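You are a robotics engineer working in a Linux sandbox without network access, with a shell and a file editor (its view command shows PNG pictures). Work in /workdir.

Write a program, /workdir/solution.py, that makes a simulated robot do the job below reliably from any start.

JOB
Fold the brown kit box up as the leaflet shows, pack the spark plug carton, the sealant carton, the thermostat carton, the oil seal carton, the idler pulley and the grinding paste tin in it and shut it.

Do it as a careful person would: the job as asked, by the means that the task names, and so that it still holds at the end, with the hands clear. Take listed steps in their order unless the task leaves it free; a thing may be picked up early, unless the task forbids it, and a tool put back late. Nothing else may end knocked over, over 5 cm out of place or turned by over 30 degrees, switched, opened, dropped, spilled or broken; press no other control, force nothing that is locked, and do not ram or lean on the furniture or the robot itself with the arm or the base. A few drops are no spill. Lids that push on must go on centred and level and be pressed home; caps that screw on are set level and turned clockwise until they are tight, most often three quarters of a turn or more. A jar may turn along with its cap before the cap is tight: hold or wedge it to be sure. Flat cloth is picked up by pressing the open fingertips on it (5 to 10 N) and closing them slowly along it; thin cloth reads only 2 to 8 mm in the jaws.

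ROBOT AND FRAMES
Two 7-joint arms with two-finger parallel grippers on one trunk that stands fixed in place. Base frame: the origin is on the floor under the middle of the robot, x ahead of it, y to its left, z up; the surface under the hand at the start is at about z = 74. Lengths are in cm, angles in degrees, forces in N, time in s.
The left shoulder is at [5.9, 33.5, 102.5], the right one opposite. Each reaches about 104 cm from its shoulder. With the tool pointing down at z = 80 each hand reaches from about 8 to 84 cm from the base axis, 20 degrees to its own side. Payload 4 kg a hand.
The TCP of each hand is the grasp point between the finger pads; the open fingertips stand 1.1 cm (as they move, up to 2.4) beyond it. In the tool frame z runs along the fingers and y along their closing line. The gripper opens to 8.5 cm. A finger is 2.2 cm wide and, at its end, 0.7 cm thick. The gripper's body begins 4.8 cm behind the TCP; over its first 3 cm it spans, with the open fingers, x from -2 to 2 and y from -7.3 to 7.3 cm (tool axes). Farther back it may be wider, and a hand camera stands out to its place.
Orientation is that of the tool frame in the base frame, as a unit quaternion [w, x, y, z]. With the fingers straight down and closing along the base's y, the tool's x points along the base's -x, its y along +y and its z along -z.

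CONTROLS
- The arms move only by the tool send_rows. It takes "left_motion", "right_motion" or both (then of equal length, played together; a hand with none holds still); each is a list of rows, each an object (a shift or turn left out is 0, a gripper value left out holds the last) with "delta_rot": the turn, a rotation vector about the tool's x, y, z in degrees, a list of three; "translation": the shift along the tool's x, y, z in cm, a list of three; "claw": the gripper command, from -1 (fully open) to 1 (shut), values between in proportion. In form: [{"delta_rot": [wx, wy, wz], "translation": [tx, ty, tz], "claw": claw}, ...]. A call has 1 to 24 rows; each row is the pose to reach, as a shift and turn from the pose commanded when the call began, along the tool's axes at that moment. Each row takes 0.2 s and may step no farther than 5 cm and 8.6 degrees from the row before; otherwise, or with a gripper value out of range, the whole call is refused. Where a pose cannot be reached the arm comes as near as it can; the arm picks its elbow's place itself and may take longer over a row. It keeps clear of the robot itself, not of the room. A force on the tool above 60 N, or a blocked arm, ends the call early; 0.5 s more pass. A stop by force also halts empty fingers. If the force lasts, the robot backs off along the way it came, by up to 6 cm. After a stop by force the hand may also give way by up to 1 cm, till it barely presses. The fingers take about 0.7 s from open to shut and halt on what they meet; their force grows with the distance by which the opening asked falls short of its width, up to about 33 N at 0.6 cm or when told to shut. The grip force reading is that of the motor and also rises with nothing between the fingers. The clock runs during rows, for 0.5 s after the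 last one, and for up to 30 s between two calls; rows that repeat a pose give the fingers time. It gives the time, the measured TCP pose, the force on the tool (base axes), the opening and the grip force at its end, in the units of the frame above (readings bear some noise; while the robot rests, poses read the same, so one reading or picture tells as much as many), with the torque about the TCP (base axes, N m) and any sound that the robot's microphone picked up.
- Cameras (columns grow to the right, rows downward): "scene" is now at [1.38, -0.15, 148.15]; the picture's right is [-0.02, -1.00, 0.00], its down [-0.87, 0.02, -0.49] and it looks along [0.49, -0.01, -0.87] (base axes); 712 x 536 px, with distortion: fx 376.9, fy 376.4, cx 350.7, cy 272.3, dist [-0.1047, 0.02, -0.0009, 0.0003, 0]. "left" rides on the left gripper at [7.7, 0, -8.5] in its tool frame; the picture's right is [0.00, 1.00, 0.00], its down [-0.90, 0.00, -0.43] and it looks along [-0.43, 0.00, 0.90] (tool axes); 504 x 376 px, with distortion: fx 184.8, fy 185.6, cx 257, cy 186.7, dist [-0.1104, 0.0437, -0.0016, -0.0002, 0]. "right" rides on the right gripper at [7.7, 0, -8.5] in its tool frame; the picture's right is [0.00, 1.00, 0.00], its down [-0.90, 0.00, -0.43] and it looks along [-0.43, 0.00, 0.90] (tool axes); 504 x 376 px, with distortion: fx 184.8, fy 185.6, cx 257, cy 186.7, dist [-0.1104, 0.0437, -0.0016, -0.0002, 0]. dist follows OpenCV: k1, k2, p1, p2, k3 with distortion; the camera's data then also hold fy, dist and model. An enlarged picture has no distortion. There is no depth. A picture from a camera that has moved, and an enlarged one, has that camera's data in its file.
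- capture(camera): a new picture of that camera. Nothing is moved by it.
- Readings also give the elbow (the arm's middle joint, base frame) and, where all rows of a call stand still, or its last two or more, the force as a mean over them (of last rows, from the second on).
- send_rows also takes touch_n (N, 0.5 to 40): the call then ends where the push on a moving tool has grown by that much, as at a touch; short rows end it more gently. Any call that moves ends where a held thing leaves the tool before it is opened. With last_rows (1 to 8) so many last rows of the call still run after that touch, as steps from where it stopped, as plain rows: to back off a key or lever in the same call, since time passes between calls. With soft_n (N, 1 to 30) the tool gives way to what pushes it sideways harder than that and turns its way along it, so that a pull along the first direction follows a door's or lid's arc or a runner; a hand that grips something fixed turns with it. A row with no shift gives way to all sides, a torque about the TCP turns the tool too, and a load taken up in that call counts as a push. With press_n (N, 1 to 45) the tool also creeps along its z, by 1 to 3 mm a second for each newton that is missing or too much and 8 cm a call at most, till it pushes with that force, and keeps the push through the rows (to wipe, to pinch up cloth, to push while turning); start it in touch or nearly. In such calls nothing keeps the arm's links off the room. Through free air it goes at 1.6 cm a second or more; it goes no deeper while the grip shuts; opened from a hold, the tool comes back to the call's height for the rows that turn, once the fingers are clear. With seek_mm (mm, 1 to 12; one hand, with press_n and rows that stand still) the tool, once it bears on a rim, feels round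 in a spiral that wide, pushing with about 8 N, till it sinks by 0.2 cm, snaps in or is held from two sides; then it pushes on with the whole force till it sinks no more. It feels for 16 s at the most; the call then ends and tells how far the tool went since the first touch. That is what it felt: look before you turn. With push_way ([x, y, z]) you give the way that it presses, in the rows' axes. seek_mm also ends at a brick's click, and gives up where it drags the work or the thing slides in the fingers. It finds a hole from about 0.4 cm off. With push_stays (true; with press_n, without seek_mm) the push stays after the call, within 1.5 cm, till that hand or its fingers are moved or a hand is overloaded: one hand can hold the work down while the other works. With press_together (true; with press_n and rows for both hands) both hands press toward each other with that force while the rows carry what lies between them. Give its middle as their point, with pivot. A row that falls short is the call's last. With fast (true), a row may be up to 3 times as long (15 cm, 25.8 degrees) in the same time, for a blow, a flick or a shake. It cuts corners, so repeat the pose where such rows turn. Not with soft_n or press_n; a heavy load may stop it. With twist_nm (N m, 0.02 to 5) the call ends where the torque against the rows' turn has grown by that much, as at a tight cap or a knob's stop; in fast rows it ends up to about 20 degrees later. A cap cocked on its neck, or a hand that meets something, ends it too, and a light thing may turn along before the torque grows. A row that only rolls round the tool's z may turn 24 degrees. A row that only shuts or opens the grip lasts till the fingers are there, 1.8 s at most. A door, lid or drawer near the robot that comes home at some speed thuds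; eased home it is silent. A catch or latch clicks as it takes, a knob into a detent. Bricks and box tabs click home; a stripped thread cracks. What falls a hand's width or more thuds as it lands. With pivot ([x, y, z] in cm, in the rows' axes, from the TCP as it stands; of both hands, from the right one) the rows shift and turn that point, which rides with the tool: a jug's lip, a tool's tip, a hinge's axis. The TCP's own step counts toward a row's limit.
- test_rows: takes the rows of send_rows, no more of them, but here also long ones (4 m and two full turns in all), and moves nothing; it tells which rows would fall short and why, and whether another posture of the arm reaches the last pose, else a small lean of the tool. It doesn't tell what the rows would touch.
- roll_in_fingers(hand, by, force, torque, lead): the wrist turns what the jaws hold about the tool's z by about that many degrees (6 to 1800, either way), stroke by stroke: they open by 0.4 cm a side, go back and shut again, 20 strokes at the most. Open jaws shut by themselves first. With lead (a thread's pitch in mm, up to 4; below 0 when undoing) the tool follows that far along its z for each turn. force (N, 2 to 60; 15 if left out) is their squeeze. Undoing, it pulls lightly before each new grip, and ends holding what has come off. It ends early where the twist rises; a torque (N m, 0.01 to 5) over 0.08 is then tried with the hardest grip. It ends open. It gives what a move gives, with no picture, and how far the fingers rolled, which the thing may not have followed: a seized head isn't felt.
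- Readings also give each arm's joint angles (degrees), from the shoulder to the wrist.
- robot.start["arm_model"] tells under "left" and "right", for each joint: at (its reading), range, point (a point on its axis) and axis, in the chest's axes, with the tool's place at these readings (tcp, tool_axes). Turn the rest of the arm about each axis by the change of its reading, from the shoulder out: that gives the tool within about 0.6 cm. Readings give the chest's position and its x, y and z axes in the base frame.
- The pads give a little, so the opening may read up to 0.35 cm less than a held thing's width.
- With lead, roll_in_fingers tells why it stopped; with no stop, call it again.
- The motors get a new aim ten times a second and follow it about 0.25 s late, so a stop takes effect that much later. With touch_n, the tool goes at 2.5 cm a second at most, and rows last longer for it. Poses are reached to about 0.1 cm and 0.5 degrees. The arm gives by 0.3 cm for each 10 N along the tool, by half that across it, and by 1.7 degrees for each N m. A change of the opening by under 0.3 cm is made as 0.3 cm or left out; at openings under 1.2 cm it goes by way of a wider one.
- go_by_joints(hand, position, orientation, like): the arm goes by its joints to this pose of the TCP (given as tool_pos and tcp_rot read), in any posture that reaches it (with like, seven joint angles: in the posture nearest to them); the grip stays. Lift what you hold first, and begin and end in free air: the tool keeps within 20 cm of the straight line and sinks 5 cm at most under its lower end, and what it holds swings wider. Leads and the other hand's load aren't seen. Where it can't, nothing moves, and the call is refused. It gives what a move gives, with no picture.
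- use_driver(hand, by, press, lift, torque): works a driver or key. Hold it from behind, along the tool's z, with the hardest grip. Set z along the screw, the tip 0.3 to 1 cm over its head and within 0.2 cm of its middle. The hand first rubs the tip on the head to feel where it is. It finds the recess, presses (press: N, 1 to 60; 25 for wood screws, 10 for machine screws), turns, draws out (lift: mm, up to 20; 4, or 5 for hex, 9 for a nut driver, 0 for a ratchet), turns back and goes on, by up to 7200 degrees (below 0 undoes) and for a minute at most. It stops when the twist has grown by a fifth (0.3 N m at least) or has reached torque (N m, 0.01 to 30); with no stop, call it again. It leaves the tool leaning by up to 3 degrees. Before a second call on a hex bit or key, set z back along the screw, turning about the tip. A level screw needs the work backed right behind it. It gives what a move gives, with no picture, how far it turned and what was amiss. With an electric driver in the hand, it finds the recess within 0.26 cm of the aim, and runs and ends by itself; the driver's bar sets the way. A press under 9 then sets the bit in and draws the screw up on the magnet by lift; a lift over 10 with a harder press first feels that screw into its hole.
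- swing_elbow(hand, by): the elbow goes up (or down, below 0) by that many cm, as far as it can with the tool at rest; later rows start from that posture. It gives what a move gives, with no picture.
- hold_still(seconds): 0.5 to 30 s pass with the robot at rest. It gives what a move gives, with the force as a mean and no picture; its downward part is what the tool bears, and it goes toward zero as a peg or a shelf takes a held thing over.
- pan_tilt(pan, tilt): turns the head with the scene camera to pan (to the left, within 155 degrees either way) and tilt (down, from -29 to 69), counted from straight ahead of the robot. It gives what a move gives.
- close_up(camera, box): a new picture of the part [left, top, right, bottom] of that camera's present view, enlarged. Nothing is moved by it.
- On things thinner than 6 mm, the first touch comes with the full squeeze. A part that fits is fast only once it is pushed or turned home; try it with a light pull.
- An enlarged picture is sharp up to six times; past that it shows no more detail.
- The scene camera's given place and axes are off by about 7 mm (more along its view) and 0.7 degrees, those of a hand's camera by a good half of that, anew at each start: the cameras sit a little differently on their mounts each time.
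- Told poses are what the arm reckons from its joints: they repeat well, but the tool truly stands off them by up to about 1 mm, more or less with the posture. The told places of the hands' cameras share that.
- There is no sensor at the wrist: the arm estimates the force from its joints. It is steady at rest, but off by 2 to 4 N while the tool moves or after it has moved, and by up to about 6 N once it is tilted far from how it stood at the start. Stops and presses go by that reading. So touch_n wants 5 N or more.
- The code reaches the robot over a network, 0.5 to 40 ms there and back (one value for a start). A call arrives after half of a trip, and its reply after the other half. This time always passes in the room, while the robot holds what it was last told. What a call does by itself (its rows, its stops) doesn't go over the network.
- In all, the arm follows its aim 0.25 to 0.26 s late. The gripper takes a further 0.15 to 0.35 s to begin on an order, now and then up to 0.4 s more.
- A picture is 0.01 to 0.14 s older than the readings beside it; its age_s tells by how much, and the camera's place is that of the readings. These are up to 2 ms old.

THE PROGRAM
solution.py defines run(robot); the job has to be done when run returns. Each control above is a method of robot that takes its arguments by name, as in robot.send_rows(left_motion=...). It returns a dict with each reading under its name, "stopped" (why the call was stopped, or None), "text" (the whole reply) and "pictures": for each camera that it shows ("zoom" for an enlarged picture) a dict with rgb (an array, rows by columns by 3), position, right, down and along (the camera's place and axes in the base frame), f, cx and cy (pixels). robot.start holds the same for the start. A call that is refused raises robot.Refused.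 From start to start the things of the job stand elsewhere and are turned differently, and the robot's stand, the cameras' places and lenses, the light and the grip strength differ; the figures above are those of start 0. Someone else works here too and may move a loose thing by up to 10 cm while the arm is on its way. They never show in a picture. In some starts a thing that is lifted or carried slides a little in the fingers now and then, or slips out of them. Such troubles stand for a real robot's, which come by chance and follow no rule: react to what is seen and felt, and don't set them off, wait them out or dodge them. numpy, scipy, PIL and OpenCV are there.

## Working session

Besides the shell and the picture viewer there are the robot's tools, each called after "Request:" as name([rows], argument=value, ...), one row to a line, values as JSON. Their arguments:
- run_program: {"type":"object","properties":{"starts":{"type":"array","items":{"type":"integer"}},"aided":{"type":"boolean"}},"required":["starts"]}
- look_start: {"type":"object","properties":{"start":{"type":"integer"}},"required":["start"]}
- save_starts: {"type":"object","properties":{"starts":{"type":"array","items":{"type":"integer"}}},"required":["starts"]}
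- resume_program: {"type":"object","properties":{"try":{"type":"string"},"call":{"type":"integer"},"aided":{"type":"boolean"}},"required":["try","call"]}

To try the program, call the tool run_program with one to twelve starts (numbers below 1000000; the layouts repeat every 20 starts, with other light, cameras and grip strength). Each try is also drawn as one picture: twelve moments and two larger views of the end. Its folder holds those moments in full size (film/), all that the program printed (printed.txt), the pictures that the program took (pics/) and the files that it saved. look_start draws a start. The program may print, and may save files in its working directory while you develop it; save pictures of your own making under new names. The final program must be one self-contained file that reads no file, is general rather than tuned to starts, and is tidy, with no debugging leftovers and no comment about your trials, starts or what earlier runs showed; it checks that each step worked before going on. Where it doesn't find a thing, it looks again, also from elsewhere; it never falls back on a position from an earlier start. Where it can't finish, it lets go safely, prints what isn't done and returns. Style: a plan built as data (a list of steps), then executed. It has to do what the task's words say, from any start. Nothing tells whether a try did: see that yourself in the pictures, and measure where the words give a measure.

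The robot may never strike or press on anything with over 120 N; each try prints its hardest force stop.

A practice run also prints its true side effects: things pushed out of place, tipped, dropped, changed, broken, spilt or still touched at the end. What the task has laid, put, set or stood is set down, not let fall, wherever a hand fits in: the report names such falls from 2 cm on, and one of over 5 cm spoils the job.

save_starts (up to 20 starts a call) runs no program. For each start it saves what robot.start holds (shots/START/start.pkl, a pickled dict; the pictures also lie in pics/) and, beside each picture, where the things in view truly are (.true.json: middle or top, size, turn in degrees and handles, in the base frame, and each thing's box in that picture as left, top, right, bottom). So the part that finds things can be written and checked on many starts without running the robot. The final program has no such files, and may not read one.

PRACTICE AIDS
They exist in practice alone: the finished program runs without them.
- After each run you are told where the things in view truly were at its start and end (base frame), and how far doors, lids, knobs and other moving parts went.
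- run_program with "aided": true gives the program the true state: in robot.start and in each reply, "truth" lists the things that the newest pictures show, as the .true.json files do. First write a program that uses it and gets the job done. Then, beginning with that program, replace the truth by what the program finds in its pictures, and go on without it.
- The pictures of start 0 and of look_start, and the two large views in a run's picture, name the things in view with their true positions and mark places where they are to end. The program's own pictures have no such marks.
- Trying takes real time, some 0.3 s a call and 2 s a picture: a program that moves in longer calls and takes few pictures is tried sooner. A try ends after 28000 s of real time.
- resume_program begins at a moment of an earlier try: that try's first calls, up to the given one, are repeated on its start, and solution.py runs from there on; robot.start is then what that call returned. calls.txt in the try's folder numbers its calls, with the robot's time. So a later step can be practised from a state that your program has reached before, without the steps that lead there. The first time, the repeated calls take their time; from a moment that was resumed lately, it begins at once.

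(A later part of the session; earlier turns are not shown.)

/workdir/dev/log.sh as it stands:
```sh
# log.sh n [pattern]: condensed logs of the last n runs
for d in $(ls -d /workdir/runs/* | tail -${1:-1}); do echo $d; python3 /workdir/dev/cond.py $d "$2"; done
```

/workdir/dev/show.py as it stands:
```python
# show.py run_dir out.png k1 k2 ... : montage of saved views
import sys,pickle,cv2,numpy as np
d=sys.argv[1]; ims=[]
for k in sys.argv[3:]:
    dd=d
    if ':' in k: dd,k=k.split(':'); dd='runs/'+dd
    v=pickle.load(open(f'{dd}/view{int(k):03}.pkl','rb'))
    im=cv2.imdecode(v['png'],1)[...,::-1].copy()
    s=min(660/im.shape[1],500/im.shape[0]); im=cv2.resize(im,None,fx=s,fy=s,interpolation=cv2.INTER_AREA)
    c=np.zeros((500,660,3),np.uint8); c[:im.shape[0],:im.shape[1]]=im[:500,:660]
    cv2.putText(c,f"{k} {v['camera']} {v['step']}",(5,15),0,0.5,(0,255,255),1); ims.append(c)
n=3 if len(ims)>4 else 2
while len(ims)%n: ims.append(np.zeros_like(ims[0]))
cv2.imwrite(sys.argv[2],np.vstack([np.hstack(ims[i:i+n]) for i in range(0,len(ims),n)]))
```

```bash
cd /workdir; sed -i "s/^out='';/out=''; step=''/" dev/cond.py; bash dev/log.sh 12 | cut -c1-420
```

```text
/workdir/runs/065_start128
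#0 err [0.02 0.1  0.15] #1 #2. [8 sea 0.65 82.2,26.1].. [8 idl 0.57 73.2,-37.4]. #3 #4 #5 #6. [13 sea 0.65 82.2,26.1].. [13 idl 0.58 73.2,-37.4]. #7 #8 #9 #10 #11 #12 #13 #14 #15 #16 #17 #18 #19... #20... #21... #22... #23... #24.. #25...... #26 94.7>93.5
END 615.4 FW=90 wt=84 iw=95 lid=95 flap=85 nfe=90 fw=90 ffe=90
/workdir/runs/065_start129
#0 err [0.03 0.12 0.31] #1 #2...... #3 #4.
    23 62s |l tip[ 2.3 38.6  2.3] F[ 1. -0.  1.] w7.28 stopped in row 4 (left hand): the force on the tool changed by as much as was asked; the c
!! clear the way: stopped in row 4 (left hand): the force on the tool changed by as much as was asked; the commanded pose now lies on the ro [11 spa NO 0.30 50.9,20.8 e[-5.4, -3.8, 10.0]]... #5 #6...... #7 #8 #9 #10 #11 #12 #13 #14 #15 #16 #17 #18 #19... #20... #21... #22... #23... #24.. #25 [74 spa 0.65 -6.3,-2.4]..... #26 93.0>90.5
END 658.7 FW=90 wt=82 iw=97 lid=93 flap=87 nfe=90 fwing=92 ffe=90
/workdir/runs/065_start130
#0 err [-0.06  0.12  0.28] #1 #2.... [8 idl 0.65 59.7,-36.]. #3 #4.. #5 #6.... [15 idl 0.65 59.7,-36.]. #7 #8 #9 #10 #11 #12 #13 #14 #15 #16 #17 #18 #19... #20... #21... #22... #23... #24.. #25 [72 spa 0.66 -6.4,-2.4]..... #26 94.0>92.0
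END 624.4 FW=90 wt=89 iw=91 lid=94 flap=86 nw=90 nfe=90 ffe=90
/workdir/runs/065_start131
#0 err [-0.03  0.18 -0.29] jm (1, 'r7') F 2.05 #1 #2...... #3 #4 #5 #6...... #7 #8 #9 #10 #11 #12 #13 #14 #15 #16 #17 #18 #19... #20.
    183 419s |r tip[-13.1 -18.3   8.9] F[ 1.  1. -0.] w1.48 stopped in row 6 (right hand): the held thing left the tool; the commanded pose is now the
!! pack the idler pulley: stopped in row 6 (right hand): the held thing left the tool; the commanded pose is now the measured one... #21... #22... #23... #24.. #25...... #26 93.7>92.0
END 633.0 FW=90 wt=84 iw=96 lid=94 flap=86 nwing=91 nfe=90 ffe=90
/workdir/runs/065_start132
#0 err [-0.04  0.12  0.26] #1 #2 [8 spa 0.65 67.3,40.9]..... #3 #4.
!! clear the way: the idler pulley is not in the fingers [11 idl NO 0.03 27.5,-22.4 e[-4.0, 6.4, 0.0]]... #5 #6 [17 spa 0.65 67.2,40.9]..... #7 #8 #9 #10 #11 #12 #13 #14 #15 #16 #17 #18 #19.
    182 408s |l tip[20.6 51.3 10.6] F[-1.  1. -2.] w3.25 stopped in row 5 (left hand): the held thing left the tool; the commanded pose is now the
!! pack the spark plug carton: stopped in row 5 (left hand): the held thing left the tool; the commanded pose is now the measured one... #20... #21... #22... #23... #24.. #25...... #26 92.3>92.0
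END 671.2 FW=90 wt=87 iw=92 lid=92 flap=88 nwing=91 nfe=90 ffe=90
/workdir/runs/065_start133
#0 err [0.21 0.09 0.48] #1 #2.... [8 idl 0.63 61.4,-54.6 e[0.5, 0.1, 0.0]]. #3 #4.
!! clear the way: the spark plug carton is not in the fingers [11 spa NO 0.06 33.7,20.3 e[-3.2, 9.3, 5.0]] [11 spa 0.54 36.9,11.].. #5 #6.... [17 idl 0.62 61.4,-54.6 e[0.5, 0.1, 0.0]]. #7 #8 #9 #10 #11 #12 #13 #14 #15 #16 #17 #18 #19... #20... #21... #22... #23... #24.. #25...... #26 93.9>90.5
END 650.4 FW=90 wt=86 iw=93 lid=94 flap=86 nfe=90 fw=90 ffe=90
/workdir/runs/065_start134
#0 err [0.1  0.13 0.48] jm (1, 'r7') F 2.67 #1 #2.... [8 idl 0.55 72.7,-51.7 e[0.4, 0.2, 0.0]]. #3 #4.
!! clear the way: stopped in row 5 (left hand): the held thing left the tool; the commanded pose is now the measured one.. #5 #6.... [16 idl 0.55 72.7,-51.7 e[0.4, 0.2, 0.0]]. #7 #8 #9 #10 #11 #12 #13 #14 #15 #16 #17 #18 #19... #20... #21... #22... #23... #24.. #25 [73 spa 0.66 -6.2,-2.5]..... #26 93.3>92.0
END 655.6 FW=90 wt=86 iw=93 lid=93 flap=86 nfe=90 fwing=91 ffe=90
/workdir/runs/065_start135
#0 err [0.16 0.24 0.67] #1 #2 [8 spa 0.66 83.4,25.6 e[0.2, 0.7, 1.0]]. [8 the 0.75 86.6,-36.2 e[0.7, 0.5, 0.0]] [8 oil 0.77 78.6,-48. e[0.8, 0.5, -1.0]].. #3 #4 #5 #6 [13 spa 0.67 83.4,25.6 e[0.2, 0.7, 1.0]]. [13 the 0.75 86.6,-36.2 e[0.7, 0.5, 0.0]] [13 oil 0.78 78.6,-48. e[0.8, 0.5, -1.0]].. #7 #8 #9 #10 #11 #12 #13 #14 #15 #16 #17 #18 #19... #20... #21... #22... #23... #24.. #25...... #26 93.6>92.0
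END 617.5 FW=90 wt=85 iw=94 lid=94 flap=86 nfe=90 fwing=89 ffe=90
/workdir/runs/065_start136
#0 err [0.11 0.09 0.05] #1 #2...... #3 #4 #5 #6...... #7 #8 #9 #10 88.0>99.5 #11 #12 #13 #14 #15 #16 #17 #18 #19... #20... #21... #22... #23... #24.. #25...... #26 93.9>92.0
END 608.8 FW=90 wt=82 iw=97 lid=94 flap=86 nw=90 nfe=90 ffe=90
/workdir/runs/065_start137
#0 err [0.24 0.12 0.14] #1 #2. [8 sea NO 0.35 ] [10 sea NO 0.25 ]... [8 idl 0.52 81.5,-27.9 e[0.6, 0.1, 0.0]]. #3 #4.. #5 #6. [17 sea NO 0.35 54.,44.4] [19 sea NO 0.31 54.,44.4]... [17 idl 0.52 81.5,-27.9 e[0.6, 0.1, 0.0]]. #7 #8 #9 #10 #11 #12 #13 #14 #15 #16 #17 #18 #19... #20... #21... #22... #23... #24.. #25...... #26 93.7>92.0
END 671.7 FW=90 wt=81 iw=98 lid=94 flap=86 nfe=90 fwing=90 ffe=90
/workdir/runs/065_start138
#0 err [0.08 0.05 0.6 ] #1 #2.... [8 idl 0.54 81.9,-49.]. #3 #4.. #5 #6.... [15 idl 0.54 81.9,-49.]. #7 #8 #9 #10 #11 #12 #13 #14 #15 #16 #17 #18 #19... #20... #21... #22... #23... #24.. #25...... #26 92.5>90.5
END 633.1 FW=90 wt=81 iw=98 lid=92 flap=87 nfe=90 fwing=91 ffe=90
/workdir/runs/065_start139
#0 err [0.01 0.11 0.44] #1 #2...... #3 #4.
!! clear the way: there is no free spot for the sealant carton.
!! clear the way: there is no free spot for the sealant carton.
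!! clear the way: there is no free spot for the sealant carton.
!! clear the way: there is no free spot for the sealant carton
!! Not done: clear the way
```

```bash
cd /workdir; grep "box \[" runs/065_start139/log.txt; python3 dev/show.py runs/065_start139 /tmp/a.png 8 10
```

```text
    box [ 54.16 -25.61   7.37] edge [ 37.23 -27.37   0.5 ] leaflet [ 76.7  -29.14   1.5 ] station [ 51. -15.   3.] 1
```

View /tmp/a.png

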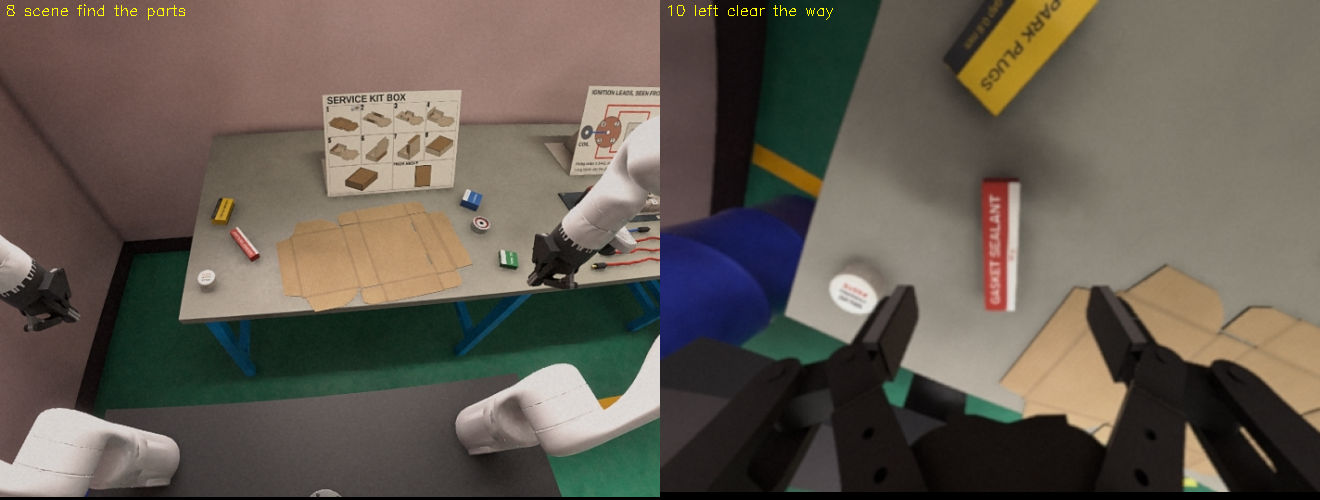

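```bash
cd /workdir; wc -l src/*.py; cat src/a_base.py src/c_arms.py
```

```text
  163 src/a_base.py
  346 src/b_eyes.py
  204 src/c_arms.py
  136 src/d_work.py
  151 src/e_ready.py
  234 src/f_fold.py
  202 src/g_pack.py
   76 src/h_run.py
 1512 total
"""Fold the flat kit box into a tray, pack the six parts in it and shut the lid.

Lengths are in cm and angles in degrees. The box frame has its origin on the table under the
middle of the box's floor, with y toward the lid and x along the front wall, away from the robot.
"""
import re
from collections import namedtuple
from functools import cached_property, lru_cache, partial
from itertools import product, repeat

import cv2
import numpy as np
from scipy.optimize import least_squares
from scipy.spatial import cKDTree
from scipy.spatial.transform import Rotation

X, Y, Z = np.eye(3)
TABLE = 74.0
HANDS = ('left', 'right')
OTHER = {'left': 'right', 'right': 'left'}
SIDE = {'left': 1, 'right': -1}


class Trouble(Exception):
    """A step did not go as it should."""


# ---------------------------------------------------------------- geometry

def vec(*parts):
    return np.array(parts, float)


def unit(v):
    return v / np.linalg.norm(v, axis=-1, keepdims=True)


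def cos(angle):
    return np.cos(np.radians(angle))


def sin(angle):
    return np.sin(np.radians(angle))


def turn(axis, angle):
    return Rotation.from_rotvec(unit(axis) * np.radians(angle)).as_matrix()


def heading(v):
    return np.degrees(np.arctan2(v[1], v[0]))


def wrapped(angle, period=360):
    return (angle + period / 2) % period - period / 2


def upright(camera_side, toward=None, lean=0):
    """Tool axes with the fingers down, the hand camera on one side and the wrist leant over."""
    axes = np.stack([camera_side, np.cross(-Z, camera_side), -Z], 1)
    return axes if toward is None else turn(np.cross(Z, toward), lean) @ axes


class Place(namedtuple('Place', 'x y yaw')):
    """A frame that lies on the table."""

    def axes(self):
        return turn(Z, self.yaw)

    def world(self, points):
        return np.asarray(points, float) @ self.axes().T + vec(self.x, self.y, TABLE)

    def local(self, points):
        return (np.asarray(points, float) - vec(self.x, self.y, TABLE)) @ self.axes()

    def away(self, other):
        return np.hypot(self.x - other.x, self.y - other.y)


def along_outline(corners, step):
    """Points along a closed polygon and the outward normal at each."""
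    corners = np.asarray(corners, float)
    ends = np.roll(corners, -1, 0)
    sense = np.sign(np.sum(corners[:, 0] * ends[:, 1] - corners[:, 1] * ends[:, 0]))
    points, normals = [], []
    for a, b in zip(corners, ends):
        n = max(1, int(np.linalg.norm(b - a) / step))
        points += [a + (b - a) * (i + 0.5) / n for i in range(n)]
        normals += [sense * unit(vec(b[1] - a[1], a[0] - b[0]))] * n
    return np.array(points), np.array(normals)


# ---------------------------------------------------------------- the box and the parts

CARD = 0.3
Panel = namedtuple('Panel', 'parent hinge out outline')
Part = namedtuple('Part', 'length width height colour band marks likeness')


def mirrored(half):
    return half + [(-x, y) for x, y in half[::-1]]


def flat_blank():
    """The panels as they lie flat: each with a point of its hinge and the way out from it."""
    panels = {
        'floor': Panel(None, (0, 0), (0, 0), mirrored([(10.65, -8.15), (10.65, 8.15)])),
        'front wall': Panel('floor', (0, -8.15), (0, -1), mirrored([(10.8, -8.15), (10.8, -13.46)])),
        'wall top': Panel('front wall', (0, -13.46), (0, -1), mirrored([(10.5, -13.46), (10.5, -14.13)])),
        'inner wall': Panel('wall top', (0, -14.13), (0, -1), mirrored(
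            [(10.45, -14.13), (10.15, -19.15), (7.7, -19.15), (7.6, -19.45), (4.2, -19.45), (4.1, -19.15)])),
        'back wall': Panel('floor', (0, 8.15), (0, 1), mirrored([(10.75, 8.15), (10.75, 13.48)])),
        'lid': Panel('back wall', (0, 13.48), (0, 1), mirrored([(10.25, 13.48), (10.25, 28.76)])),
        'flap': Panel('lid', (0, 28.7), (0, 1), mirrored([(9.75, 28.7), (8.55, 33.05)]))}
    ear = [(15.8, 7.83), (15.8, 11.75), (14.85, 13.7), (10.95, 13.7), (10.95, 7.83)]
    wing = [(10.2, 14.05), (11.1, 14.2), (12.1, 14.8), (13, 15.8), (13.8, 17.1), (14.7, 18.85),
            (14.7, 26.2), (10.2, 27.9)]
    for name, s in (('near', -1), ('far', 1)):
        wall = [(s * 10.65, -7.83), (s * 16, -7.83), (s * 16, 7.83), (s * 10.65, 7.83)]
        panels[name + ' wall'] = Panel('floor', (s * 10.65, 0), (s, 0), wall)
        panels[name + ' wing'] = Panel('lid', (s * 10.2, 23), (s, 0), [(s * x, y) for x, y in wing])
        for end, t in (('front', -1), ('back', 1)):
            panels[f'{name} {end} ear'] = Panel(
                name + ' wall', (s * 13, t * 7.83), (0, t), [(s * x, t * y) for x, y in ear])
    return panels


PANELS = flat_blank()
WHITE, DARK, STEEL, BROWN = (1.65, 1.65, 1.65), (0.48, 0.48, 0.48), (1.25, 1.25, 1.32), (1.09, 0.92, 0.74)
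# Colours are multiples of the table's grey. A carton has a band along one side and a line of
# print; a round part has rings, each given by its radius. A match needs the likeness to count.
PARTS = {
    'spark plug carton': Part(8.8, 4.6, 2.4, (1.65, 1.4, 0.42), DARK, {0.5: (1.25, 1.08, 0.42)}, 0.52),
    'sealant carton': Part(11.8, 2.8, 2.2, (1.35, 0.5, 0.48), WHITE, {0.5: (1.55, 0.95, 0.95)}, 0.56),
    'thermostat carton': Part(5.4, 5.4, 2.8, (0.42, 0.72, 1.3), WHITE, {0.3: (0.8, 1.0, 1.45)}, 0.56),
    'oil seal carton': Part(4.8, 4.8, 1.8, (0.48, 0.88, 0.65), WHITE, {0.35: (0.95, 1.2, 1.08)}, 0.62),
    'idler pulley': Part(5.2, 5.2, 2.4, STEEL, None, {2.05: (0.85, 0.36, 0.36), 1.45: STEEL, 0.55: DARK}, 0.42),
    'grinding paste tin': Part(4.6, 4.6, 2.5, WHITE, None, {1.6: (1.35, 1.22, 1.22)}, 0.55)}


def folded(name, points, angles, z=CARD / 2):
    """Where points of a flat panel are, in the box frame, with the hinges at these angles."""
    points = np.c_[np.asarray(points, float), np.broadcast_to(z, len(points))]
    while PANELS[name].parent:
        panel = PANELS[name]
        if angles.get(name):
            hinge = vec(*panel.hinge, CARD / 2)
            points = (points - hinge) @ turn(np.cross(vec(*panel.out, 0), Z), angles[name]).T + hinge
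        name = panel.parent
    return points


def footprint(name, step=0.8):
    """Points round the rim of a part, in its own frame."""
    part = PARTS[name]
    if part.band is None:
        around = np.arange(0, 360, 20)
        return np.c_[cos(around), sin(around), 0 * around] * part.width / 2
    a, b = part.length / 2, part.width / 2
    corners = [(a, b), (-a, b), (-a, -b), (a, -b)]
    rim = np.r_[along_outline(corners, step)[0], corners]
    return np.c_[rim, np.zeros(len(rim))]


# ---------------------------------------------------------------- the arms

SHOULDERS = {hand: vec(5.9, 33.5 * SIDE[hand], 102.5) for hand in HANDS}
SHUT, WIDE = 0.0, 8.5
WRIST = 31.0


def tip_reach(width):
    """How far the fingertips stand beyond the TCP at this opening."""
    return np.sqrt(5.7 ** 2 - (3.7 - (WIDE - width) / 2) ** 2) - 3.235


class Pose(namedtuple('Pose', 'tcp axes width')):
    """A hand's TCP, its tool axes and its opening."""

    def tip(self):
        return self.tcp + self.axes[:, 2] * tip_reach(self.width)

    def wrist(self):
        return self.tcp - self.axes[:, 2] * WRIST

    def shifted(self, by):
        return self._replace(tcp=self.tcp + by)

    def opened(self, width):
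        return self._replace(width=width)

    def turned(self, axis, angle):
        return tip_at(self.tip(), turn(axis, angle) @ self.axes, self.width)

    def placed(self, frame):
        return Pose(frame.world(self.tcp), frame.axes() @ self.axes, self.width)

    def body(self):
        return self.tcp + hand_points(round(self.width * 2) / 2) @ self.axes.T


def tip_at(tip, axes, width=SHUT):
    return Pose(np.asarray(tip, float) - axes[:, 2] * tip_reach(width), axes, width)


class Block(namedtuple('Block', 'origin axes low high')):
    """Something that the hands keep clear of."""

    def gap(self, points):
        local = (points - self.origin) @ self.axes
        beyond = np.maximum(np.subtract(self.low, local), local - self.high)
        return np.min(np.linalg.norm(np.maximum(beyond, 0), axis=-1) + np.minimum(beyond.max(-1), 0))


@lru_cache(maxsize=None)
def hand_pieces(width):
    """Points that fill a gripper, its camera and its wrist, piece by piece, in the tool frame."""
    def piece(*spans):
        steps = [np.linspace(a, b, max(2, int(abs(b - a) / 1.2) + 1)) for a, b in spans]
        return np.stack(np.meshgrid(*steps), -1).reshape(-1, 3)

    def column(radius, start, end):
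        return np.array([(radius * cos(a), radius * sin(a), z)
                         for a in range(0, 360, 20) for z in np.arange(start, end, -1.2)])

    tip, share = tip_reach(width), width / WIDE
    pieces = [piece((-5.8, 0), (-2.2, 2.2), (-11.6, -7.8)), piece((2, 9.5), (-1.8, 1.8), (-10.3, -6.7)),
              piece((0, 7.5), (-4.7, 4.7), (-17.1, -13.6)), column(3.75, -8.6, -13.6), column(4.6, -13.6, -35.6),
              piece((-1.95, 1.95), (-6.1 - 1.2 * share, 6.1 + 1.2 * share), (-8.1, -6.1)),
              piece((-1.95, 1.95), (-4.5 - 2.5 * share, 4.5 + 2.5 * share), (-5.1, -4.4))]
    for s in (-1, 1):
        pieces += [piece((-1.1, 1.1), (s * width / 2, s * (width / 2 + 1.25)), (tip - 3.8, tip)),
                   piece((-1.35, 1.35), (s * width / 2, s * (2.9 + 3.3 * share)), (-3.6, -2.4))]
    return pieces


@lru_cache(maxsize=None)
def hand_points(width):
    return np.concatenate(hand_pieces(width))


def attitude(hand, axes):
    """A hand's lean as a level rotation vector, and its camera's bearing from the arm's own side."""
    axis = np.cross(-Z, axes[:, 2])
    lean = axis * np.arccos(np.clip(-axes[2, 2], -1, 1)) / max(np.linalg.norm(axis), 1e-9)
    bearing = heading(Rotation.from_rotvec(-lean).apply(axes[:, 0]))
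    return np.r_[np.degrees(lean[:2]), wrapped(bearing - 90 * SIDE[hand])]


def between(hand, start, end, count):
    """Even steps from one pose to another; the camera swings by way of the arm's own side."""
    first, last = attitude(hand, start.axes), attitude(hand, end.axes)
    poses = []
    for share in np.arange(1, count + 1) / count:
        lean_x, lean_y, bearing = first + (last - first) * share
        axes = turn(Z, bearing) @ upright(Y * SIDE[hand])
        axes = Rotation.from_rotvec(np.radians([lean_x, lean_y, 0])).as_matrix() @ axes
        poses.append(Pose(start.tcp + (end.tcp - start.tcp) * share, axes, end.width))
    return poses


class Arms:
    """The robot's controls, with paths given as lists of poses."""

    def __init__(self, robot):
        self.robot, self.now = robot, robot.start
        self.aims = {hand: self.measured(hand) for hand in HANDS}
        self.leaflet = None
        self.clicks = 0

    def call(self, control, **arguments):
        try:
            reply = getattr(self.robot, control)(**arguments)
        except self.robot.Refused as refusal:
            raise Trouble(f'{control} was refused: {refusal}') from refusal
        if 'left_tool_pos' in reply:
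            self.now = reply
        self.clicks += sum(line.count('click') for line in re.findall(r'heard:.*', reply['text']))
        return reply

    def measured(self, hand):
        w, x, y, z = self.now[hand + '_tcp_rot']
        width = float(np.clip(self.now[hand + '_width'], SHUT, WIDE))
        return Pose(vec(*self.now[hand + '_tool_pos']), Rotation.from_quat([x, y, z, w]).as_matrix(), width)

    def force(self, hand):
        return vec(*self.now[hand + '_ft_force'])

    def settle(self, *hands):
        """Count further moves of these hands from where they truly stand."""
        for hand in hands:
            self.aims[hand] = self.measured(hand).opened(self.aims[hand].width)

    def eased(self, hand, pose):
        """The pose, leant about its fingertips no more than the reach and the leaflet ask for."""
        for lean in sorted(range(-40, 41), key=abs):
            trial = pose.turned(Y, lean) if lean else pose
            if 26 < np.linalg.norm(trial.wrist() - SHOULDERS[hand]) < 71.5:
                if self.leaflet is None or self.leaflet.gap(trial.body()) > 0.6:
                    return trial
        raise Trouble(f'the {hand} hand cannot get to {pose.tip().round(1)}')

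    def spread(self, paths, step, swing):
        """Rows for paths that are played together; a shorter path waits at its end."""
        rows, last = {hand: [] for hand in paths}, dict(self.aims)
        for i in range(max(map(len, paths.values()))):
            keys = {hand: path[min(i, len(path) - 1)] for hand, path in paths.items()}
            count = 1
            for hand, key in keys.items():
                change = attitude(hand, key.axes) - attitude(hand, last[hand].axes)
                count = max(count, np.linalg.norm(key.tcp - last[hand].tcp) / step,
                            (np.hypot(*change[:2]) + abs(change[2])) / swing)
            for hand, key in keys.items():
                rows[hand] += between(hand, last[hand], key, int(np.ceil(count - 1e-6)))
            last.update(keys)
        return rows

    def keep_apart(self, rows):
        def gap(left, right):
            if np.linalg.norm(left.tcp - right.tcp) > 45:
                return np.inf
            return cKDTree(left.body()).query(right.body(), distance_upper_bound=3)[0].min()

        least = min(0.9, gap(*(self.aims[hand] for hand in HANDS)) - 0.1)
        for poses in zip(*(rows.get(hand) or repeat(self.aims[hand]) for hand in HANDS)):
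            if gap(*poses) < least:
                raise Trouble('the hands would meet')

    def move(self, paths, step=4.5, carrying=False, **options):
        rows = {hand: [self.eased(hand, pose) for pose in poses]
                for hand, poses in self.spread(paths, step, 8.0).items()}
        rows = self.spread(rows, 4.95, 8.55)
        self.keep_apart(rows)
        total = len(next(iter(rows.values())))
        for batch in np.array_split(np.arange(total), -(-total // 24)):
            before = dict(self.aims)
            stop = self.send({hand: [poses[i] for i in batch] for hand, poses in rows.items()}, options)
            if stop and (carrying or 'held thing' not in stop):
                raise Trouble(stop)
            if stop:
                done = batch[0] + min(int(re.search(r'row (\d+)', stop).group(1)), len(batch)) - 1
                rest = {hand: rows[hand][done:] if hand in rows else [before[hand]] for hand in HANDS}
                return self.move(rest, 4.95, **options)

    def lower(self, hand, pose, slack, **options):
        """Come down gently to a pose; a touch may end the way no more than slack before it."""
        try:
            self.move({hand: [pose]}, step=1.0, touch_n=12, **options)
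        except Trouble as trouble:
            if 'held thing' in str(trouble) or np.linalg.norm(self.measured(hand).tcp - pose.tcp) > slack:
                raise

    def send(self, rows, options):
        """One call of rows. Gives why it was stopped, if it was."""
        motions = {}
        for hand, poses in rows.items():
            tcp, axes, _ = self.aims[hand]
            motions[hand + '_motion'] = [
                {'translation': ((pose.tcp - tcp) @ axes).tolist(),
                 'delta_rot': np.degrees(Rotation.from_matrix(axes.T @ pose.axes).as_rotvec()).tolist(),
                 'claw': float(np.clip(1 - 2 * pose.width / WIDE, -1, 1))} for pose in poses]
        reply = self.call('send_rows', **motions, **options)
        self.aims.update({hand: poses[-1] for hand, poses in rows.items()})
        stop = reply['stopped'] or ('a pose was out of reach' if re.search('short|reach', reply['text']) else None)
        if stop:
            self.settle(*HANDS)
        return stop
```

```bash
cd /workdir; cat src/d_work.py src/e_ready.py
```

```text
# ---------------------------------------------------------------- what is known of the table

def at(x, y, z, axes, width=SHUT):
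    return tip_at(vec(x, y, z), axes, width)


def own_side(hand):
    return Y * SIDE[hand]


def aside(hand):
    """Where a hand waits, in the box frame, so that the box can be seen."""
    return at(0, 34 if hand == 'left' else -23, 14, upright(own_side(hand)))


def parked(hand):
    """Where a hand waits, in the base frame, so that the whole table can be seen."""
    return at(30, 46 * SIDE[hand], TABLE + 18, upright(own_side(hand)))


class Work:
    """The arms, the cameras and what they have found."""

    def __init__(self, robot):
        self.arms = Arms(robot)
        self.mounts = {camera: np.zeros(6) for camera in ('scene',) + HANDS}
        self.tables = {}
        self.overview = self.box = self.edge = self.leaflet = self.station = self.first_side = None
        self.angles, self.loose = {}, set()
        self.parts, self.carried, self.vacant = {}, {}, {name: [] for name in PARTS}

    def move(self, paths, frame=None, **options):
        """Play paths that are given in the box frame, or in another frame on the table."""
        frame = frame or self.box
        self.arms.move({hand: [pose.placed(frame) for pose in path] for hand, path in paths.items()}, **options)

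    def route(self, hand, goal):
        """A way through free air to a pose in the base frame: over the box, and round the leaflet."""
        start = self.arms.aims[hand]
        ends = self.box.local([start.tip(), goal.tip()])
        over_lid = self.angles.get('back wall') and ends[:, 1].max() > 9 and ends[:, 1].min() < 30
        height = max(self.corners()[:, 2].max() + 4.5 if over_lid else 9, ends[:, 2].min())
        ways = []
        for pose, end in zip((start, goal), ends):
            high = pose.shifted(Z * max(0, height - end[2]))
            ways.append([high] + [high.shifted(-X * (end[0] - 14))] * int(end[0] > 20))
        return ways[0] + ways[1][::-1] + [goal]

    def travel(self, goals, **options):
        self.arms.move({hand: self.route(hand, goal) for hand, goal in goals.items()}, **options)
        self.arms.settle(*goals)

    def stand_aside(self, *hands):
        self.travel({hand: aside(hand).opened(self.arms.aims[hand].width).placed(self.box) for hand in hands})

    def view(self, camera, around=None):
        """A new picture; with points to show, an enlarged one of the scene camera."""
        if around is None:
            picture = self.arms.call('capture', camera=camera)['pictures'][camera]
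        else:
            pixels = self.overview.pixels(around)
            window = np.clip([pixels.min(0), pixels.max(0)], 0, self.overview.size - 1)
            picture = self.arms.call('close_up', camera=camera, box=window.round().astype(int).ravel().tolist())
            picture = picture['pictures']['zoom']
        view = View(picture, camera, self.mounts[camera], self.tables.get(camera))
        self.tables[camera] = view.table
        for hand in HANDS:
            pose = self.arms.measured(hand)
            for piece in hand_pieces(round(pose.width * 2) / 2)[(5 if hand == camera else 0):]:
                view.paint(view.hidden, pose.tcp + piece @ pose.axes.T)
            if camera == 'scene':
                joints = np.array([pose.wrist(), self.arms.now[hand + '_elbow']])
                view.paint(view.hidden, (joints[:, None] + 6.5 * np.r_[np.eye(3), -np.eye(3)]).reshape(-1, 3))
        view.hidden = cv2.dilate(view.hidden, np.ones((9, 9), np.uint8))
        if around is None and camera == 'scene':
            self.overview = view
        return view

    def survey(self):
        """A view of the whole table."""
        self.travel({hand: parked(hand) for hand in HANDS})
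        return self.view('scene')

    def corners(self):
        return np.concatenate([folded(name, panel.outline, self.angles) for name, panel in PANELS.items()])

    def close_view(self):
        margin = 4 * np.r_[np.eye(3), -np.eye(3)]
        return self.view('scene', self.box.world((self.corners()[:, None] + margin).reshape(-1, 3)))

    def look(self):
        """Find the box again, far and wide if need be. Gives the view."""
        for wide in (False, True):
            if wide:
                guess = search_box(self.view('scene'), self.box, self.angles, 14, 33)
                self.box, known = guess, self.box
            view = self.close_view()
            place, agreement = fit_box(view, self.box, self.angles, self.loose)
            if agreement > 0.6 or (wide and agreement > 0.35):
                self.box = place
                return view
        self.box = known
        raise Trouble('the box is not to be seen as it should be')

    def hinge(self, name):
        """The angle of a panel's hinge, as the scene camera and the nearer hand's camera see it."""
        views = [self.look(), self.view('left' if PANELS[name].hinge[1] > 0 else 'right')]
        return hinge_angle(views, self.box, self.angles, name)

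    def confirm(self, name, rest, slack):
        """Stand aside, and see that this panel's hinge has come to rest near an angle. Gives its angle."""
        self.stand_aside(*HANDS)
        self.angles[name] = rest
        self.loose.add(name)
        seen = self.hinge(name)
        if abs(seen - rest) > slack:
            self.angles[name] = seen
            raise Trouble(f'the {name} stands at {seen:.0f} degrees')
        self.loose.discard(name)
        return seen

    def blocks(self, but):
        """The box, the leaflet and the parts, but for one."""
        blocks = [self.arms.leaflet]
        for name, place in self.parts.items():
            half = vec(*PARTS[name][:2], 0) / 2 * (1 if PARTS[name].band else 0.85)
            if name != but:
                blocks.append(Block(place.world(0 * Z), place.axes(), -half, half + Z * PARTS[name].height))
        for name, panel in PANELS.items():
            if self.angles.get(name) or (self.angles.get('back wall') and name == 'lid'):
                origin, *ends = self.box.world(folded(name, [(0, 0), (1, 0), (0, 1)], self.angles))
                x, y = ends - origin
                low, high = np.min(panel.outline, 0), np.max(panel.outline, 0)
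                blocks.append(Block(origin, np.stack([x, y, np.cross(x, y)], 1), (*low, -0.15), (*high, 0.15)))
        return blocks

# ---------------------------------------------------------------- getting ready

POSTURE = [-48, 50, -115, 106, -136, -98, 19]
# Where fingers come down beside the blank, in the box frame.
FINGER_ROOM = [(0, -22.5), (0, 36.2)] + [(s * x, y) for s in (-1, 1)
                                         for x, y in ((17.8, 23), (19, 0), (19, 10.5), (19, -10.5))]
BLANK = cKDTree(np.concatenate([along_outline(panel.outline, 0.7)[0] for panel in PANELS.values()]))


def turn_wrists(work):
    """Bring each arm that is not in it into the posture in which the hand can turn and lean freely."""
    arms = work.arms
    ready = {hand: Pose(vec(36, 28 * SIDE[hand], 104), upright(own_side(hand)), SHUT)
             for hand in HANDS if arms.now[hand + '_joint angles'][5] > 0}
    for hand, pose in ready.items():
        high = arms.aims[hand].shifted(Z * (pose.tcp - arms.aims[hand].tcp))
        arms.move({hand: [high, pose._replace(axes=high.axes)]})
    for hand, pose in ready.items():
        x, y, z, w = Rotation.from_matrix(pose.axes).as_quat().tolist()
        arms.call('go_by_joints', hand=hand, position=pose.tcp.tolist(), orientation=[w, x, y, z], like=POSTURE)
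        arms.settle(hand)
        if arms.now[hand + '_joint angles'][5] > 0:
            raise Trouble(f'the {hand} wrist has not turned over')


def find_blank(work):
    """Find the flat blank, and use it to learn how the three cameras truly sit."""
    work.arms.call('pan_tilt', pan=-5, tilt=54)
    work.arms.move({hand: [parked(hand)] for hand in HANDS})
    overview = work.view('scene')
    work.box = search_box(overview, Place(54, -10, 0), {}, 26, 54)
    views = [overview, work.close_view()]
    for camera, tips in ((own_side, {'left': (0, 25, 17), 'right': (0, -11, 17)}),
                         (lambda hand: -X, {'left': (-9, 19, 9), 'right': (-9, -12, 9)})):
        work.travel({hand: tip_at(work.box.world(tips[hand]), upright(camera(hand))) for hand in HANDS})
        views += [work.view(hand) for hand in HANDS]
    box, mounts, agreeing = calibrate(views, work.box)
    if agreeing < 40:
        raise Trouble('the cameras do not agree about the blank')
    work.box, work.mounts = box, mounts


def find_surroundings(work):
    """Find the table's edge and the leaflet."""
    view = work.survey()
    work.edge = find_table_edge(view, work.box)[1]
    work.leaflet = find_leaflet(view, work.box)[1]
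    slope = work.leaflet.axes() @ turn(Y, 27)
    work.arms.leaflet = Block(work.leaflet.world(0 * Z), slope, (0, -21.5, 0), (6, 21.5, 31))


def find_things(work):
    """See where the box and the six parts lie now."""
    view = work.survey()
    work.look()
    for name in PARTS:
        locate(work, name, view)


def edge_risk(work, place, point):
    """A panel is lifted from the table or from clear beyond its edge, but not from right at the edge."""
    overhang = -work.edge.local(place.world((*point, 0)))[0]
    return max(0, min(overhang + 3.2, 1.8 - overhang))


def leaflet_risk(work, place, points):
    x, y, _ = work.leaflet.local(place.world(np.c_[points, np.zeros(len(points))])).T
    gap = np.hypot(np.minimum(x, 0), np.maximum(np.abs(y) - 21, 0)) - np.maximum(x, 0) * (np.abs(y) < 21)
    return 0.3 * max(0, 3.5 - gap.min()) + 4 * max(0, 1.3 - gap.min())


def wall_risk(work, place, side):
    if side < 0:
        return 3 * edge_risk(work, place, (-16, 0))
    return leaflet_risk(work, place, [(19.5, 0)]) + 0.3 * max(0, place.x - 55)


def glide(start, end):
    """The places that the blank passes on its way."""
    count = int(start.away(end) / 1.5 + abs(end.yaw - start.yaw) / 3) + 1
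    return [Place(*p) for p in np.linspace(start, end, count + 1)]


def room_left(work, station, points):
    """How far these points on the table are from the blank's way and from the fingers' room."""
    flat = [place.local(points)[..., :2] for place in glide(work.box, station)]
    fingers = np.minimum(cKDTree(FINGER_ROOM).query(flat[-1])[0],
                         np.linalg.norm(flat[0] - (19 * work.first_side, 0), axis=-1))
    return np.minimum(BLANK.query(flat)[0].min(0) - 1.0, fingers - 2.6)


def in_the_way(work, station):
    return [name for name, place in work.parts.items()
            if room_left(work, station, place.world(footprint(name, 1.6))).min() < 0]


def choose_station(work):
    """Choose the wall that is raised first, and the place to which the blank is then moved by it."""
    def risk(place):
        floor = work.edge.local(place.world([(-10.65, -8, 0), (-10.65, 8, 0), (-11.4, 23, 0)]))[:, 0].min()
        return (3 * edge_risk(work, place, (-14.7, 23)) + 4 * max(0, 1.2 - floor)
                + (wall_risk(work, place, -1) if work.first_side > 0 else 0)
                + leaflet_risk(work, place, [(19.5, y) for y in range(-12, 13, 3)] + [(18.2, 23)])
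                + 0.5 * max(0, place.x - 55) + 0.3 * max(0, 44 - place.x)
                + 0.008 * (place.y + 9) ** 2 + 0.006 * place.yaw ** 2 + 0.01 * place.away(work.box))

    work.first_side = min((-1, 1), key=lambda side: wall_risk(work, work.box, side) + 0.2 * side)
    places = [Place(*p) for p in product(np.arange(39, 58, 0.5), range(-17, -1), range(-9, 10, 3))]
    least = np.inf
    for cost, place in sorted((risk(place), place) for place in places):
        if cost >= least:
            break
        cost += 0.6 * len(in_the_way(work, place))
        if cost < least:
            least, work.station = cost, place


def free_spot(work, name, hand):
    """The nearest bare place on the table where a part is out of the way."""
    part, place = PARTS[name], work.parts[name]
    tones, points = work.overview.plan(Place(52, -5, 0), 0, 36, 66, 1.0)
    table = work.tables['scene']
    bare = neutral(tones) & (np.abs(warmth(tones) - warmth(table)) < 0.13) & (tones[..., 1] > table[1] - 0.6)
    bare &= (work.edge.local(points)[..., 0] > 0) & work.overview.shows(work.overview.pixels(points))
    bare |= (np.hypot(points[..., 0] - place.x, points[..., 1] - place.y) < part.length / 2 + 4) & (
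        work.edge.local(points)[..., 0] > 0)
    clear = cv2.distanceTransform(np.pad(bare, 1).astype(np.uint8), cv2.DIST_L2, 5)[1:-1, 1:-1]
    reach = np.linalg.norm(points[..., :2] - SHOULDERS[hand][:2], axis=-1)
    spots = points[(clear > part.length / 2 + 2) & (reach > 29) & (reach < 68)]
    blocks = work.blocks(name)
    for x, y, _ in sorted(spots, key=lambda p: np.hypot(p[0] - place.x, p[1] - place.y)):
        rim = place._replace(x=x, y=y).world(footprint(name, 1.6))
        if (room_left(work, work.station, rim).min() > 1.2 and blocks[0].gap(rim) > 7
                and all(block.gap(rim + Z) > 3.2 for block in blocks[1:])):
            return place._replace(x=x, y=y)
    raise Trouble(f'there is no free spot for the {name}')


def clear_the_way(work):
    """Set aside the parts that lie where the blank or the fingers have to go."""
    for name in in_the_way(work, work.station):
        hand = nearer_hand(work, name)
        grip = sight(work, name, hand)
        spot = free_spot(work, name, hand)
        level = grip._replace(side=0)
        carry(work, name, hand, grip, level, spot)
        sight(work, name, hand, level)
        work.stand_aside(hand)
    if in_the_way(work, work.station):
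        raise Trouble('a part is still in the way')
```

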